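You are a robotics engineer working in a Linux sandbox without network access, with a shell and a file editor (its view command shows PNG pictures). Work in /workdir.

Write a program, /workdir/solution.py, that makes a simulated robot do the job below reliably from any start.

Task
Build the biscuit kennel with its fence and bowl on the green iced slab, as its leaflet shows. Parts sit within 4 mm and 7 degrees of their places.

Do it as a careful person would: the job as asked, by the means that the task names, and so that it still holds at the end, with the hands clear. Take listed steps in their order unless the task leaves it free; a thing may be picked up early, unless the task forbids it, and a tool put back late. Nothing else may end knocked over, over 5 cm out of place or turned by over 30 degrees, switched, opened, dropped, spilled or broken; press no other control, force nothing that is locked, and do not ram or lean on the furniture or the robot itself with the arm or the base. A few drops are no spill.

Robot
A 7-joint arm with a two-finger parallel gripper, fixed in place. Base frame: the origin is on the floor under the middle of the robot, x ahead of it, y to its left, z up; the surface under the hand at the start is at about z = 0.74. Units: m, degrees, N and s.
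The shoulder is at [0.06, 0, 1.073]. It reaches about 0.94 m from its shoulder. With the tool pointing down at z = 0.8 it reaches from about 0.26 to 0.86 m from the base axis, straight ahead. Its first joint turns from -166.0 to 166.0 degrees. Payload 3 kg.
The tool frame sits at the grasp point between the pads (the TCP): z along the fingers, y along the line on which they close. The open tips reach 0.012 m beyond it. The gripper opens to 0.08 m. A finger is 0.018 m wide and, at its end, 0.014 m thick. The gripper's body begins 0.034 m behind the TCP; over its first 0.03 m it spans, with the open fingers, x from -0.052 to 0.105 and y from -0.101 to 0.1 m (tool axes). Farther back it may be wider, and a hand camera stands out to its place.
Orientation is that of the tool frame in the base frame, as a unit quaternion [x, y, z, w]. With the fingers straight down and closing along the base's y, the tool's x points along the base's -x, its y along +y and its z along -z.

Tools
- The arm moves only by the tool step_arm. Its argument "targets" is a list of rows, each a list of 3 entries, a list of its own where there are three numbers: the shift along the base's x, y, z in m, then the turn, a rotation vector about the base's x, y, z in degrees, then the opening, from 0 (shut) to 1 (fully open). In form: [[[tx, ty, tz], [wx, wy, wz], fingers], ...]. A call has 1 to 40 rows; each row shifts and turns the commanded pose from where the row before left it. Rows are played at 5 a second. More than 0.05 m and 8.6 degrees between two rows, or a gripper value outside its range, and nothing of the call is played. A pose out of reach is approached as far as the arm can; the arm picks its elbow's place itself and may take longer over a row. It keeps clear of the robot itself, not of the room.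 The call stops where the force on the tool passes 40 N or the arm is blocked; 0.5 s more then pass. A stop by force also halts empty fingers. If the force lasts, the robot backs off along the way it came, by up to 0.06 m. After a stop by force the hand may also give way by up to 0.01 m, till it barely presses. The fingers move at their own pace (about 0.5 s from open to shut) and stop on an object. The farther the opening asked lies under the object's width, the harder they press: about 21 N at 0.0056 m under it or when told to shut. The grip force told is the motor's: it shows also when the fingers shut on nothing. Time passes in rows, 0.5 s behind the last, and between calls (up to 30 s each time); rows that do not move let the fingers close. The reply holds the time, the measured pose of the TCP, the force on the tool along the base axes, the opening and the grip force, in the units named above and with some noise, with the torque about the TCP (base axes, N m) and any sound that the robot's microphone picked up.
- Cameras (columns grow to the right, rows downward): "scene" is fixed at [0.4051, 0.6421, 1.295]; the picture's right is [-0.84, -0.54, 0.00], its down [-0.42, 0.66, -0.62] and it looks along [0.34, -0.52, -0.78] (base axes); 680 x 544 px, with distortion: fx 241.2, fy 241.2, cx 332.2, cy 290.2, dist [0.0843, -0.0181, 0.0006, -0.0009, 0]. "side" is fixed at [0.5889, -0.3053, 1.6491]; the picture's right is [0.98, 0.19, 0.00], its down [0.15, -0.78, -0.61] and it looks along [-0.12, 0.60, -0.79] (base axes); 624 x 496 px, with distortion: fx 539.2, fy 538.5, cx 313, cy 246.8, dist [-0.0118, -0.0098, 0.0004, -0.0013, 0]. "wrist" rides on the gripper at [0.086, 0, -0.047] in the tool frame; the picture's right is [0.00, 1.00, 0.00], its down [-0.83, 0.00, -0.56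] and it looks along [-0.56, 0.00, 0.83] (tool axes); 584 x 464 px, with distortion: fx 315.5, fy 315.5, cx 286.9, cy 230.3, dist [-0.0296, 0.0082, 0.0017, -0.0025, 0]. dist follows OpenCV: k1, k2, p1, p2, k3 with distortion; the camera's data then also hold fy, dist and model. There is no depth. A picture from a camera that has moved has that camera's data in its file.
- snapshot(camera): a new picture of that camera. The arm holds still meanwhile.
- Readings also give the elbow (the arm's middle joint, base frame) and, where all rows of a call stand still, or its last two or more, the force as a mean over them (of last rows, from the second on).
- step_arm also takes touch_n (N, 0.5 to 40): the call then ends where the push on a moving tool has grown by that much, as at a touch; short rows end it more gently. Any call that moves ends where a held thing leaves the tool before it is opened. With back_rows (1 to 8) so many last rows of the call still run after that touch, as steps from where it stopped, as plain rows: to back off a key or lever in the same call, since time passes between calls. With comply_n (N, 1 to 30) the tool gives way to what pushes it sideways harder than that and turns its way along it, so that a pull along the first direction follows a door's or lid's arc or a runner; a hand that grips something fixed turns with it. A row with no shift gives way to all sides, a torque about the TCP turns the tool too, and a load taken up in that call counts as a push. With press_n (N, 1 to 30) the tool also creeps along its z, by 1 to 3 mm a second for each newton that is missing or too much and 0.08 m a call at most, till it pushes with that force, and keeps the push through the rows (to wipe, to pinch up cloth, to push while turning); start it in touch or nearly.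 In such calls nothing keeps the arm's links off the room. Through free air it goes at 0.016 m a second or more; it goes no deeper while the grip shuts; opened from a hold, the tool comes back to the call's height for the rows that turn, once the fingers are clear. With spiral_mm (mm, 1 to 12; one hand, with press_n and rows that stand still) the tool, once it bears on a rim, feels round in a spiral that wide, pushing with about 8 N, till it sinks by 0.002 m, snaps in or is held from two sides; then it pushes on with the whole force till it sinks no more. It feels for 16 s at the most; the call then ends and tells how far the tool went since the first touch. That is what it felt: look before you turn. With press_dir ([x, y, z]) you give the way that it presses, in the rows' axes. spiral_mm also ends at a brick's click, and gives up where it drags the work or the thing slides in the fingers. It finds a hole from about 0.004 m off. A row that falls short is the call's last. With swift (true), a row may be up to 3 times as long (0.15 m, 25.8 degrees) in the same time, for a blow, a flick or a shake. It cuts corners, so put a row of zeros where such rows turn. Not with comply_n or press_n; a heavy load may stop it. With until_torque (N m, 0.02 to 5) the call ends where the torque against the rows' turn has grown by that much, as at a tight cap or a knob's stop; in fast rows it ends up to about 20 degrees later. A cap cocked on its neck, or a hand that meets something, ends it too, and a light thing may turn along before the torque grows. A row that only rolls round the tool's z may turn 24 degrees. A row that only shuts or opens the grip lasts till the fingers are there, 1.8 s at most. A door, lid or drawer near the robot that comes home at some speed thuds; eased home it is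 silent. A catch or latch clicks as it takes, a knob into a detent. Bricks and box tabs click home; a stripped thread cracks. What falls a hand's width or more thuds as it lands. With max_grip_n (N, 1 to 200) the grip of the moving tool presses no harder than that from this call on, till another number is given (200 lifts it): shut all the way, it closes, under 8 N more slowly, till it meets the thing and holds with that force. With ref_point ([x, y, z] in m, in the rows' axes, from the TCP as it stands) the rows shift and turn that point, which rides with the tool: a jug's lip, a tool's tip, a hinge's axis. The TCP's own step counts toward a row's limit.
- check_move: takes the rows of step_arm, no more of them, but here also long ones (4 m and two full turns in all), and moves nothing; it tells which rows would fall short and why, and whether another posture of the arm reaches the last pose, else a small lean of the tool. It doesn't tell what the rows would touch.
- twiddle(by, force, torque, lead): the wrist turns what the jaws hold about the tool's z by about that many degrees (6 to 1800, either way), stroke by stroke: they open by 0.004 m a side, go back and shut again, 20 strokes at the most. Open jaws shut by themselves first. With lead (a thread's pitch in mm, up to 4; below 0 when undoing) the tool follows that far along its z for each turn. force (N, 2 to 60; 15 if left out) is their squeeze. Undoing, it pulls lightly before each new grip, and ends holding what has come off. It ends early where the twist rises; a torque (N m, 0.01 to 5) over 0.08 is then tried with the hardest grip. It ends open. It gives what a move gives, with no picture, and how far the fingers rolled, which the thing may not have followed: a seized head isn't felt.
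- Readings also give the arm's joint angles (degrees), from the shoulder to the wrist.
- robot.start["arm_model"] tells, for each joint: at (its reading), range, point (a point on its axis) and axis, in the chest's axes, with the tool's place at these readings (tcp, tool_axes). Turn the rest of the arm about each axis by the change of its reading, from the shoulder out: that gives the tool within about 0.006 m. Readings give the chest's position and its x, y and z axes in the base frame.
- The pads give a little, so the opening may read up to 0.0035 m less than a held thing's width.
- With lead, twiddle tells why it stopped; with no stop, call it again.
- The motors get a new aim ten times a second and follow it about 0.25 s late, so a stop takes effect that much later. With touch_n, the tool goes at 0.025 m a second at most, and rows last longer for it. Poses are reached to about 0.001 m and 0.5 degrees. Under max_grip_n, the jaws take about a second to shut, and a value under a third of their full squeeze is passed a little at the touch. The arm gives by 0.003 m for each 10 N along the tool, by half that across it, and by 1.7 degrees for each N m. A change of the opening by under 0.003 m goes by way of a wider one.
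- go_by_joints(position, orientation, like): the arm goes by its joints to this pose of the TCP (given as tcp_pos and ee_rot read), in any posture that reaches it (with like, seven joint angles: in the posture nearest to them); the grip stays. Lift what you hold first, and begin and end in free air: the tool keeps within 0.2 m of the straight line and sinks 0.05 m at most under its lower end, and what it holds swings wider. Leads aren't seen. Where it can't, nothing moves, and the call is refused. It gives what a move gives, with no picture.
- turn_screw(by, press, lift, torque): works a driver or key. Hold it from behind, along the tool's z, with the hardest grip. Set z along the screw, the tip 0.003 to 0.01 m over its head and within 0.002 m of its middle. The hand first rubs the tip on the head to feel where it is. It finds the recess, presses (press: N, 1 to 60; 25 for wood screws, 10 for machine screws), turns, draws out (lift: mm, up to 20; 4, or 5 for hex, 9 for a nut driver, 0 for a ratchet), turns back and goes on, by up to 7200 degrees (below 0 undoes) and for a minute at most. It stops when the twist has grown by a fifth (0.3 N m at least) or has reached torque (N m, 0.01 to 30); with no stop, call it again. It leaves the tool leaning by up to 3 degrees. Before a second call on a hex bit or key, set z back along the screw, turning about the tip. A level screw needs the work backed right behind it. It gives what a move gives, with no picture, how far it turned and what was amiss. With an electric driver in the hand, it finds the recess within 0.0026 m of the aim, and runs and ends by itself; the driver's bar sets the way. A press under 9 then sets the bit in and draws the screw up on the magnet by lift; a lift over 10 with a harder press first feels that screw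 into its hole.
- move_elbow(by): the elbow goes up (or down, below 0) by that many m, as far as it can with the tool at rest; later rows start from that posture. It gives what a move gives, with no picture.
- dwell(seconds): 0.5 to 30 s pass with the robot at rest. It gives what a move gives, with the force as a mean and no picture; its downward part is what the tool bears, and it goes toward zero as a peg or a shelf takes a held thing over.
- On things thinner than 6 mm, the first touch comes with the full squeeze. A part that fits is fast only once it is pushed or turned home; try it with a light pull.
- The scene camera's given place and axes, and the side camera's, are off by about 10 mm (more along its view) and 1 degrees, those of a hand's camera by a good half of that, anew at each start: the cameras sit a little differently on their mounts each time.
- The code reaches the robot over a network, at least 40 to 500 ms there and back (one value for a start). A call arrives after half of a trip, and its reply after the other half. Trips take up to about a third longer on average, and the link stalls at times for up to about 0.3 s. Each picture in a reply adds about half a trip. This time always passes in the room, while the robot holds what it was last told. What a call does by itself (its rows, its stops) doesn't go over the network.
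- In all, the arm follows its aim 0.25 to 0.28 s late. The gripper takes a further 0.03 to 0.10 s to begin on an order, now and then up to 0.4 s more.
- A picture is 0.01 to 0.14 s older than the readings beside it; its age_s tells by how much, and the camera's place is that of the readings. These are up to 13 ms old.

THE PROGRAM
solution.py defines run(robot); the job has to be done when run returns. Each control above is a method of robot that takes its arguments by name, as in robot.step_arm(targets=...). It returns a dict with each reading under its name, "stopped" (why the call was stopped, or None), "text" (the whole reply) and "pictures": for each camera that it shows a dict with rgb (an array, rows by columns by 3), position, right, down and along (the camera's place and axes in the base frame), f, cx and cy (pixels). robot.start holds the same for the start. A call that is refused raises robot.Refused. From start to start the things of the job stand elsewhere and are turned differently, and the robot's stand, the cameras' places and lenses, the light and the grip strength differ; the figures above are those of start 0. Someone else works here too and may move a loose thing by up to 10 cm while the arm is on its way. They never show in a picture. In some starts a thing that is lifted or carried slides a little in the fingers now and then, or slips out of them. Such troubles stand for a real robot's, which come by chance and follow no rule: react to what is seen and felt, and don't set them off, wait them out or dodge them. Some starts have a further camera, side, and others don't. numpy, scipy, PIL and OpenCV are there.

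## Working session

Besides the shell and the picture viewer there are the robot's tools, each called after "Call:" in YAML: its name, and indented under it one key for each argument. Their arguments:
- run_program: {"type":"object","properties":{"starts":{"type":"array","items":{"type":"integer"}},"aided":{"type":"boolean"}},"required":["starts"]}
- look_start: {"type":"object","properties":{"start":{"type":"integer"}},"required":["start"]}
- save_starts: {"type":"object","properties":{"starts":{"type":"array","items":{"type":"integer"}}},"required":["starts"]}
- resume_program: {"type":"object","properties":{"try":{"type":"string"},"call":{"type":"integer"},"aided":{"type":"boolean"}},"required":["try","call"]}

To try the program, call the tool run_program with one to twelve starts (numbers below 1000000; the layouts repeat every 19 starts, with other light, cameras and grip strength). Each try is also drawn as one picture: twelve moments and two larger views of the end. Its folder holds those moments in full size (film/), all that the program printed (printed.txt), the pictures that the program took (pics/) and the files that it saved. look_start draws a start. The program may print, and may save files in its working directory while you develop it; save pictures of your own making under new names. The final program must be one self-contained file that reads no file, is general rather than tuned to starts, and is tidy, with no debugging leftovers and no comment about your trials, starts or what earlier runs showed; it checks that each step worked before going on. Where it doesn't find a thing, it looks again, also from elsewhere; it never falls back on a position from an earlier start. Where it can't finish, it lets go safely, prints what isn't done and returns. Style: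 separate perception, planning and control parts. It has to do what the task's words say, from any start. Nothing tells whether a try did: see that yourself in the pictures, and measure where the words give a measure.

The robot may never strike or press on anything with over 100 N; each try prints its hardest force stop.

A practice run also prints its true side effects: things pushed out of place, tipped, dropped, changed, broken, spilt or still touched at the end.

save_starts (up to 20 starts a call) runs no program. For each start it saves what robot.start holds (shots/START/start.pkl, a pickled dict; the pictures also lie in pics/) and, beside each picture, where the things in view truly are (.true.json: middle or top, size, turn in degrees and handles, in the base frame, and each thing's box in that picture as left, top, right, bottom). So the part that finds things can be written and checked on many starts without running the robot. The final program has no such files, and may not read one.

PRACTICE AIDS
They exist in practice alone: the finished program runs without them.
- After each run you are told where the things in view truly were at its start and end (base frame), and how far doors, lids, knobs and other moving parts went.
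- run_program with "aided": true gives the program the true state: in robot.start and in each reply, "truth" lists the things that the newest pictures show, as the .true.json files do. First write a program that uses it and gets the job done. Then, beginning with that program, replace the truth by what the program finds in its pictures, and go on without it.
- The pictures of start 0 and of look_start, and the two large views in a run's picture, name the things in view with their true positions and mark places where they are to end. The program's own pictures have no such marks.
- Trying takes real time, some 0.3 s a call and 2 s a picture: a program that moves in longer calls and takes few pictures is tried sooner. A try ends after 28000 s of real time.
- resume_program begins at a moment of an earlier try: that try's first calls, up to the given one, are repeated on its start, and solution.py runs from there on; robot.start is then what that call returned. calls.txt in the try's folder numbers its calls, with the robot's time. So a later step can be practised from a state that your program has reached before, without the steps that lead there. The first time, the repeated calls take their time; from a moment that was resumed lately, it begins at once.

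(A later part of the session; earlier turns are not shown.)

```bash
cd /workdir && ls . dev dev/src runs && cat dev/src/00_head.py && cat dev/q1.py
```

```text
.:
dev
pics
runs
shots
solution.py
start0

dev:
a.png
ba.py
base.py
dims.py
e1.py
e2.py
e3.py
e4.py
e5.py
eng.py
geo.py
he0.npy
mont.py
ov.py
q1.py
src

dev/src:
00_head.py

runs:
002_start0
003_start0
004_start0
005_start0
006_start0
007_start0
"""Builds the biscuit kennel, its bowl and its fence on the iced slab.

Lengths are in mm and angles in degrees, except in the calls to the robot.  Poses are 4 x 4 matrices.  Most work is
done in the board frame: the origin lies on the baking board under its middle, x runs along the board toward the
fence, y toward the leaflet and z up.  The file has five parts: geometry, the kit, perception, planning and control,
followed by the job itself.
"""
import itertools
from dataclasses import dataclass, field

import cv2
import numpy as np
from scipy.spatial import ConvexHull
from scipy.spatial.transform import Rotation


# ======================================================================================================================
# Geometry
# ======================================================================================================================

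def move(x=0.0, y=0.0, z=0.0):
    pose = np.eye(4)
    pose[:3, 3] = x, y, z
    return pose


def turn(x=0.0, y=0.0, z=0.0):
    """The pose that turns by this rotation vector."""
    pose = np.eye(4)
    pose[:3, :3] = cv2.Rodrigues(np.radians([x, y, z]).astype(float))[0]
    return pose


def frame(axes, place):
    pose = move(*place)
    pose[:3, :3] = Rotation.from_matrix(axes).as_matrix()
    return pose


def inverse(pose):
    out = np.eye(4)
    out[:3, :3] = pose[:3, :3].T
    out[:3, 3] = -pose[:3, :3].T @ pose[:3, 3]
    return out


def apply(pose, points):
    return np.asarray(points, float) @ pose[:3, :3].T + pose[:3, 3]


def twist(six):
    return move(*six[:3]) @ turn(*six[3:])


def rotation_vector(axes):
    return Rotation.from_matrix(axes).as_rotvec(degrees=True)


def difference(start, end):
    """Shift and rotation vector from one pose to another, in the axes that both are given in."""
    return np.r_[end[:3, 3] - start[:3, 3], rotation_vector(end[:3, :3] @ start[:3, :3].T)]


def length(vector):
    return float(np.linalg.norm(vector))


def unit(vector):
    return np.asarray(vector, float) / max(length(vector), 1e-12)


def bearing(vector):
    return float(np.degrees(np.arctan2(vector[1], vector[0])))


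def angle_between(a, b):
    return float(np.degrees(np.arccos(np.clip(unit(a) @ unit(b), -1, 1))))


def wrap(angle):
    return (angle + 180) % 360 - 180


def box(x0, x1, y0, y1, z0, z1):
    return np.array(list(itertools.product((x0, x1), (y0, y1), (z0, z1))), float)


def prism(outline, half):
    """A convex outline in the xz plane, drawn out along y."""
    return np.array([(x, y, z) for x, z in outline for y in (-half, half)], float)


def lathe(profile, sides=32):
    """A convex (radius, height) profile, turned about z."""
    around = np.arange(sides) * 2 * np.pi / sides
    return np.array([(r * np.cos(a), r * np.sin(a), z) for r, z in profile for a in around])


def mirrored(outline):
    return [(-x, z) for x, z in outline]
import pickle
DOWN=np.diag([-1.,1,-1,1])
def tool(p,h,lean=0): return move(*p)@turn(z=h)@turn(y=lean)@DOWN
class Q:
    def __init__(s,robot):
        s.r=robot; s.take(robot.start); s.aim=s.base.copy(); s.g=80; s.F=np.eye(4); s.n=0
    def take(s,r):
        s.last=r; s.base=frame(Rotation.from_quat(r['ee_rot']).as_matrix(),np.array(r['tcp_pos'])*1000)
    @property
    def pose(s): return inverse(s.F)@s.base
    def go(s,T,step=40,g=None,ease=True,**k):
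        if g is not None: s.g=g
        d=difference(s.aim,s.F@T); L=length(d[:3]); n=int(np.ceil(max(L/step,length(d[3:])/7,1)))
        f=list(np.arange(1,n+1)/n)
        if ease and L/n>4: f=f[:-1]+[1-x/L for x in (10,4,1.5) if x<L/n]+[1]
        f=np.r_[0,f]; P=np.round(f[:,None]*d[:3],1)
        rows=[[((P[i+1]-P[i])/1000).round(4).tolist(),(d[3:]*(f[i+1]-f[i])).tolist(),s.g/80] for i in range(len(f)-1)]
        for i in range(0,len(rows),40):
            r=s.r.step_arm(targets=rows[i:i+40],**k); s.take(r)
            extra=[l for l in r['text'].split('\n') if l.split(':')[0] not in('clock','tcp_pos','ee_rot','wrist_force','wrist_torque','opening','grip_force','joint angles','elbow','chest position','chest axes',"joints allow a turn about the tool's z of")]
            if r['stopped'] or extra: print('    !',r['stopped'],extra)
            if r['stopped'] or length(s.base[:3,3]-(s.F@T)[:3,3])>8 and i+40>=len(rows):
                s.aim=s.base.copy(); return False
        s.aim=s.F@T; return True
    def truth(s,name):
        out=[]
        for t in s.last.get('truth',[]) if not isinstance(s.last.get('truth'),dict) else s.last['truth']['things']:
            if name in t['name']: out.append((apply(inverse(s.F),np.array(t['centre'])*1000),wrap(t['yaw']+45),t['tilt']))
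        return out
    def snap(s,cam,name=None):
        r=s.r.snapshot(camera=cam); s.last=dict(s.last,truth=r['truth'])
        if name: pickle.dump(dict(r,tool=s.pose,F=s.F,opening=s.last['opening']),open(f'{name}.pkl','wb'))
    def say(s,tag,name,near):
        c=s.truth(name)
        if c:
            p,y,t=min(c,key=lambda c:length(c[0]-near)); rel=apply(inverse(s.pose),p)
            print(f"  {tag} t={s.last['clock']:.0f} at {p.round(1)} yaw {y} tilt {t} | in tool {rel.round(1)} op {s.last['opening']*1000:.1f} gf {s.last['grip_force']} F {s.last['wrist_force']}")
            return p,y,t
        print('  ',tag,'unseen')
def run(robot):
    q=Q(robot)
    th=robot.start['truth']; th=th['things'] if isinstance(th,dict) else th
    g=[t for t in th if t['name'].startswith('closed')][0]
    o=np.array(g['centre'][:2])*1000-turn(z=-45)[:2,:2]@[-270,115]; o0=np.array([529.2,319.7]); o=o0+np.round((o-o0)/35.355)*35.355
    q.F=move(o[0],o[1],749.2)@turn(z=-45)
    Z=17.5
    first={n:q.truth(n) for n in('closed','doorway','wall','roof','stick','bowl','post','rail')}
    jobs=[('closed',0),('doorway',0),('wall',0),('wall',1),('roof',0),('roof',1),('stick',0),('bowl',0),('post',0),('post',1),('post',2),('post',3),('rail',0),('rail',1)]
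    H=190; q.go(tool([0,0,260],90))
    for j,(n,i) in enumerate(jobs):
        p,y,t=first[n][i]; print(j,n,p.round(),y,t)
        hd={'closed':180,'doorway':180,'wall':180,'roof':y%180+45*0,'stick':180,'bowl':90,'post':90,'rail':180}[n]
        if n=='roof' and hd<10: hd+=180
        if n=='rail' and i==0: hd=0
        q.go(tool([*q.pose[:2,3],H],bearing(-q.pose[:3,0]))); q.go(tool([*(q.pose[:2,3]+p[:2])/2,H],90+(hd-90)/2)); q.go(tool([p[0],p[1],H],hd)); q.snap('wrist',f'o{j}')
        c=q.say('look',n,p)
        if c is None: continue
        if length(c[0]-p)>2: print('  MOVED',(c[0]-p).round())
        p,y,t=c
        if n in('closed','doorway','wall','stick','rail'):
            nom=np.array([270*np.sign(p[0]),min([115,40,-35,-110] if p[0]<0 else [-25,-80,-135],key=lambda v:abs(v-p[1]))])
            if length(nom-p[:2])<1.8: p[:2]=nom
        base=p[2]-{'closed':50,'doorway':50,'wall':31,'roof':12,'stick':0,'bowl':9.3,'post':25,'rail':4}[n]
        gz={'closed':82,'doorway':82,'wall':54,'roof':19.5,'stick':7.5,'bowl':21,'post':36,'rail':9}[n]
        w={'closed':8,'doorway':8,'wall':8,'roof':18,'stick':12,'bowl':32,'post':14,'rail':22}[n]
        G=tool([p[0],p[1],base+gz],hd)
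        q.go(move(z=35)@G,g=w+12); q.go(G,step=6,touch_n=4); q.go(G,g=0); q.go(G)
        q.snap('wrist',f'a{j}'); q.say('grip',n,p)
        q.go(move(z=14)@G,step=4); 
        lift=150+gz if j>1 and j<7 else 110+gz
        if j>=7: lift=150+gz
        q.go(tool([p[0],p[1],lift],hd)); q.say('lift',n,q.pose[:3,3])
        if n=='closed': T=tool([-50,100,Z+gz],180)
        if n=='doorway': T=tool([-50,20,Z+gz],180)
        if n=='wall': T=tool([-50+(40 if i else -40),60,Z+gz],90)
        if n=='roof':
            sg=1 if i else -1
            T=move(-50,60,Z+100)@turn(y=35*sg)@move(x=sg*33.8)@tool([0,0,gz],hd-y if 0<wrap(hd-y) or abs(wrap(hd-y))>170 else 180+hd-y)
        if n=='stick': T=tool([-50,60,Z+108.5+gz],90)
        if n=='bowl': T=tool([64,73,Z+gz],180)
        if n=='post': T=tool([*[(32,-13),(112,-13),(112,35),(112,115)][i],Z+gz],[180,135,135,135][i])
        if n=='rail': T=tool([72,-13,Z+34+gz],180) if i else tool([112,75,Z+34+gz],90)
        up={'closed':12,'doorway':12,'wall':80,'roof':16,'stick':8,'bowl':10,'post':15,'rail':20}[n]
        A=T.copy(); A[2,3]=lift
        q.go(tool([*(q.pose[:2,3]+T[:2,3])/2,lift],(hd+bearing(-T[:3,0])%360)/2)); q.go(A); q.go(move(z=up)@T)
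        q.snap('wrist',f'b{j}'); q.say('over',n,q.pose[:3,3])
        if q.last['opening']<0.003:
            q.snap('scene',f'd{j}'); print('  DROPPED',q.truth(n)); q.go(A); continue
        z=up
        while z>-2:
            z-=6; ok=q.go(move(z=max(z,-2))@T,step=1.5,touch_n=6,ease=False)
            f=inverse(q.F)[:3,:3]@q.last['wrist_force']
            if length(f)>3 or not ok: print('    ',(q.pose-T)[:3,3].round(1),f.round(1))
            if not ok: break
        q.say('down',n,q.pose[:3,3])
        q.go(inverse(q.F)@q.aim,g=w+8); q.go(inverse(q.F)@q.aim@move(z=-25),step=6); q.snap('wrist',f'c{j}'); q.say('done',n,T[:3,3])
        A=q.pose; A[2,3]=H; q.go(A)
    q.go(tool([0,-40,200],90),g=80); q.snap('wrist','end')
```

```bash
cd /workdir && cat dev/eng.py && cat dev/geo.py && cat dev/mont.py && cat dev/ov.py
```

```text
exec(open('/workdir/dev/src/00_head.py').read())
import pickle
class View:
    def __init__(self, picture):
        self.matrix = np.array([[picture['f'], 0, picture['cx']], [0, picture.get('fy', picture['f']), picture['cy']], [0, 0, 1]], float)
        h,w=picture['rgb'].shape[:2]
        mx,my=cv2.initUndistortRectifyMap(self.matrix,np.array(picture.get('dist',[0]*5),float),None,self.matrix,(w,h),cv2.CV_32FC1)
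        self.rgb=cv2.remap(picture['rgb'].astype(np.float32)/255,mx,my,cv2.INTER_CUBIC)
        self.valid=((mx>1)&(mx<w-2)&(my>1)&(my<h-2)).astype(np.uint8)
        self.valid[320:,:185]=0; self.valid[320:,380:]=0
        self.given=frame(np.array([picture['right'],picture['down'],picture['along']]).T,np.array(picture['position'])*1000)
        sm=cv2.GaussianBlur(self.rgb,(0,0),0.7)
        self.gx=cv2.Sobel(sm,-1,1,0)/8; self.gy=cv2.Sobel(sm,-1,0,1)/8
    def project(self,q):
        return q[:,:2]/q[:,2:]*self.matrix[[0,1],[0,1]]+self.matrix[:2,2]
def samp(im,uv):
    return cv2.remap(im,uv[...,0].astype(np.float32),uv[...,1].astype(np.float32),cv2.INTER_LINEAR)
def outline(view,solids,T,spacing=2.5):
    V=np.vstack(solids); q=apply(T,V)
    off=np.cumsum([0]+[len(s) for s in solids])
    mask=np.zeros(view.valid.shape,np.uint8); A=[];Bq=[];F=[];N=[]
    uv=view.project(q)
    for k in range(len(solids)):
        if q[off[k]:off[k+1],2].min()<15: continue
        h=cv2.convexHull(uv[off[k]:off[k+1]].astype(np.float32),returnPoints=False)[:,0]+off[k]
        cv2.fillConvexPoly(mask,np.round(uv[h]*16).astype(np.int32),1,shift=4)
        b=np.roll(h,-1); d=uv[b]-uv[h]; L=np.linalg.norm(d,axis=1); c=np.r_[0,np.cumsum(L)]
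        s=np.arange(spacing/2,min(c[-1],5000),spacing); i=np.searchsorted(c,s)-1; f=(s-c[i])/L[i]
        f=f*q[h[i],2]/(f*q[h[i],2]+(1-f)*q[b[i],2])
        A.append(h[i]);Bq.append(b[i]);F.append(f);N.append(np.c_[d[i,1],-d[i,0]]/L[i,None])
    if not A: return None
    A,Bq,F,N=map(np.concatenate,(A,Bq,F,N))
    X=V[A]*(1-F[:,None])+V[Bq]*F[:,None]; p=view.project(apply(T,X))
    ok=(samp(mask,(p+2*N)[None])[0]==0)&(samp(view.valid,p[None])[0]==1)
    return A[ok],Bq[ok],F[ok],N[ok],p[ok]
def edges(view,p,N,rng):
    t=np.arange(-rng,rng+.01,.25); uv=p[:,None]+t[None,:,None]*N[:,None]
    gx,gy=samp(view.gx,uv),samp(view.gy,uv)
    gn=gx*N[:,None,None,0]+gy*N[:,None,None,1]; gt=-gx*N[:,None,None,1]+gy*N[:,None,None,0]
    m=np.linalg.norm(gn,axis=2); i=m.argmax(1); r=np.arange(len(p)); j=np.clip(i,4,len(t)-5)
    a,b,c=m[r,j-4],m[r,j],m[r,j+4]
    off=t[j]+0.5*(a-c)/np.minimum(a-2*b+c,-1e-6)
    ok=(i==j)&(b>0.03)&(np.linalg.norm(gt[r,j],axis=1)<0.45*b)
    return off,ok,np.sign(gn[r,j].sum(1))
from scipy.optimize import least_squares
import glob
def allviews():
    return {f.split('/')[-1][:-4]:View(pickle.load(open(f,'rb'))['pictures']['wrist']) for f in sorted(glob.glob('/workdir/runs/002_start0/v*.pkl'))+sorted(glob.glob('/workdir/runs/003_start0/w*.pkl'))}
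def fitdims(build,par,views,free=None,rounds=(4,3,2.5,2.5),show=None):
    par=dict(par); 
    he=np.load('/workdir/dev/he0.npy')
    for k,v in zip(['hx','hy','hz','ha','hb','hc'],he): par.setdefault(k,v)
    par.setdefault('bias',0.0)
    names=free or [k for k in par if k not in ('hx','hy','hz','ha','hb','hc')]
    def cam(v,P): return inverse(v.given@twist([P[k] for k in ['hx','hy','hz','ha','hb','hc']]))@move(529,320,749)@turn(z=-45)
    for rng in rounds:
        obs=[]
        for v in views:
            o=outline(v,build(par),cam(v,par))
            if o is None or len(o[0])==0: continue
            A,Bq,F,N,p=o; off,ok,sg=edges(v,p,N,rng)
            obs.append((v,A[ok],Bq[ok],F[ok],N[ok],(p+off[:,None]*N)[ok],sg[ok]))
        def res(x):
            P=dict(par,**dict(zip(names,x))); V=np.vstack(build(P))
            return np.concatenate([((v.project(apply(cam(v,P),V[A]*(1-F[:,None])+V[Bq]*F[:,None]))-p)*N).sum(1)+P['bias']*sg for v,A,Bq,F,N,p,sg in obs]+[0.02*(x-x0)])
        x0=np.array([par[k] for k in names],float)
        s=least_squares(res,x0,loss='cauchy',f_scale=0.3 if rng<3 else 0.7,x_scale=1.0,diff_step=None); par.update(zip(names,s.x))
    print(' '.join(f'{k}={par[k]:.2f}' for k in names),'| n',len(s.fun),'mad %.2f'%np.median(abs(s.fun)))
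    return par
import pickle, numpy as np, cv2, json
from base import *
def ray(p,u,v):
    K=np.array([[p['f'],0,p['cx']],[0,p['fy'],p['cy']],[0,0,1]])
    x,y=cv2.undistortPoints(np.array([[[u,v]]],float),K,np.array(p['dist'],float))[0,0]
    d=x*p['right']+y*p['down']+p['along']; return p['position'],d/np.linalg.norm(d)
def tri(rs):
    A=sum(np.eye(3)-np.outer(d,d) for o,d in rs); b=sum((np.eye(3)-np.outer(d,d))@o for o,d in rs); return np.linalg.solve(A,b)
def proj(p,X):
    q=(X-p['position'])@np.array([p['right'],p['down'],p['along']]).T
    K=np.array([[p['f'],0,p['cx']],[0,p['fy'],p['cy']],[0,0,1]])
    return cv2.projectPoints(q.reshape(-1,1,3),np.zeros(3),np.zeros(3),K,np.array(p['dist'],float))[0].reshape(-1,2)
ORG=np.array([0.529,0.32,0.749]); B=Rz(-45)
def loadv(f,he=None):
    """picture with calibrated camera in the board frame, mm"""
    p=dict(pickle.load(open(f,'rb'))['pictures']['wrist'])
    he=np.load('/workdir/dev/he0.npy') if he is None else he
    R=Rot.from_matrix(np.array([p['right'],p['down'],p['along']]).T).as_matrix()
    C=p['position']+R@he[:3]/1000; R=B.T@R@Rot.from_rotvec(he[3:],degrees=True).as_matrix()
    p['position']=B.T@(C-ORG)*1000; p['right'],p['down'],p['along']=R.T
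    return p
def ortho(p,o,ex,ey,xr,yr,s=6,grid=10):
    xs=np.arange(xr[0],xr[1],1/s); ys=np.arange(yr[1],yr[0],-1/s)
    X=np.array(o,float)+xs[None,:,None]*np.array(ex,float)+ys[:,None,None]*np.array(ey,float)
    uv=proj(p,X.reshape(-1,3)).reshape(len(ys),len(xs),2).astype(np.float32)
    im=cv2.remap(p['rgb'][:,:,::-1].copy(),uv[...,0],uv[...,1],cv2.INTER_CUBIC)
    ov=im.copy()
    for x in range(int(np.ceil(xr[0]/grid))*grid,int(xr[1]),grid):
        u=int(round((x-xr[0])*s)); cv2.line(ov,(u,0),(u,im.shape[0]),(255,120,0),1); cv2.putText(im,str(x),(u+2,12),0,0.4,(255,0,0),1); cv2.putText(ov,str(x),(u+2,12),0,0.4,(255,0,0),1)
    for y in range(int(np.ceil(yr[0]/grid))*grid,int(yr[1]),grid):
        v=int(round((yr[1]-y)*s)); cv2.line(ov,(0,v),(im.shape[1],v),(255,120,0),1); cv2.putText(im,str(y),(2,v-2),0,0.4,(255,0,0),1); cv2.putText(ov,str(y),(2,v-2),0,0.4,(255,0,0),1)
    return cv2.addWeighted(im,0.55,ov,0.45,0)
def sheet(ims,nc,out='/workdir/dev/a.png'):
    ims=list(ims); h=max(i.shape[0] for i in ims); w=max(i.shape[1] for i in ims)
    ims=[np.pad(i,((0,h-i.shape[0]),(0,w-i.shape[1]),(0,0))) for i in ims]
    while len(ims)%nc: ims.append(np.zeros_like(ims[0]))
    cv2.imwrite(out,np.vstack([np.hstack(ims[i:i+nc]) for i in range(0,len(ims),nc)]))
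def V(n): return loadv(f'/workdir/runs/002_start0/{n}.pkl' if n[0]=='v' else f'/workdir/runs/003_start0/{n}.pkl')
import sys, pickle, cv2, numpy as np
def load(f):
    if f.endswith('.pkl'):
        return pickle.load(open(f,'rb'))['pictures']['wrist']['rgb'][::-1,::-1,::-1]
    return cv2.imread(f)
sc=float(sys.argv[1]); nc=int(sys.argv[2]); fs=sys.argv[3:]
ims=[cv2.resize(load(f),None,fx=sc,fy=sc,interpolation=cv2.INTER_CUBIC if sc>1 else cv2.INTER_AREA) for f in fs]
h=max(i.shape[0] for i in ims); w=max(i.shape[1] for i in ims)
ims=[np.pad(i,((0,h-i.shape[0]),(0,w-i.shape[1]),(0,0))) for i in ims]
while len(ims)%nc: ims.append(np.zeros_like(ims[0]))
cv2.imwrite('/workdir/dev/a.png',np.vstack([np.hstack(ims[i:i+nc]) for i in range(0,len(ims),nc)]))
import pickle, json, numpy as np, cv2
for s in range(19):
    d=pickle.load(open(f'shots/{s}/start.pkl','rb'))
    th={}
    for c in d['pictures']:
        for t in json.load(open(f'shots/{s}/pics/000_{c}.true.json'))['things']:
            th[(t['name'],tuple(t['centre']))]=t
    g=[t for t in th.values() if t['name'].startswith('closed')][0]
    a=np.radians(g['yaw']); R=np.array([[np.cos(a),-np.sin(a)],[np.sin(a),np.cos(a)]])
    org=np.array(g['centre'][:2])-R@np.array([-0.270,0.1145])
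    print('---',s,'org',org.round(3),g['yaw'],'sh',d['arm_model']['point'][0],len(th))
    out=[]
    for t in th.values():
        p=R.T@(np.array(t['centre'][:2])-org)*1000
        n=t['name'].split()[-1]
        if s>0 and n in('board','slab'): continue
        if s>0 and n in ('gable','wall','rail','stick') :
            key=(n,round(p[0]),round(p[1]))
            if any(k[0]==n and abs(k[1]-p[0])<2.5 and abs(k[2]-p[1])<2.5 for k in ref) and t['yaw'] in (-45,45): continue
        out.append((n,round(p[0]),round(p[1]),round(t['foot_top_z'][0]*1000),round(t['yaw']-g['yaw']) if n not in('post','bowl') else '',t['tilt'] or ''))
    if s==0: ref=out
    print('   ',' | '.join(' '.join(map(str,o)) for o in out))
```

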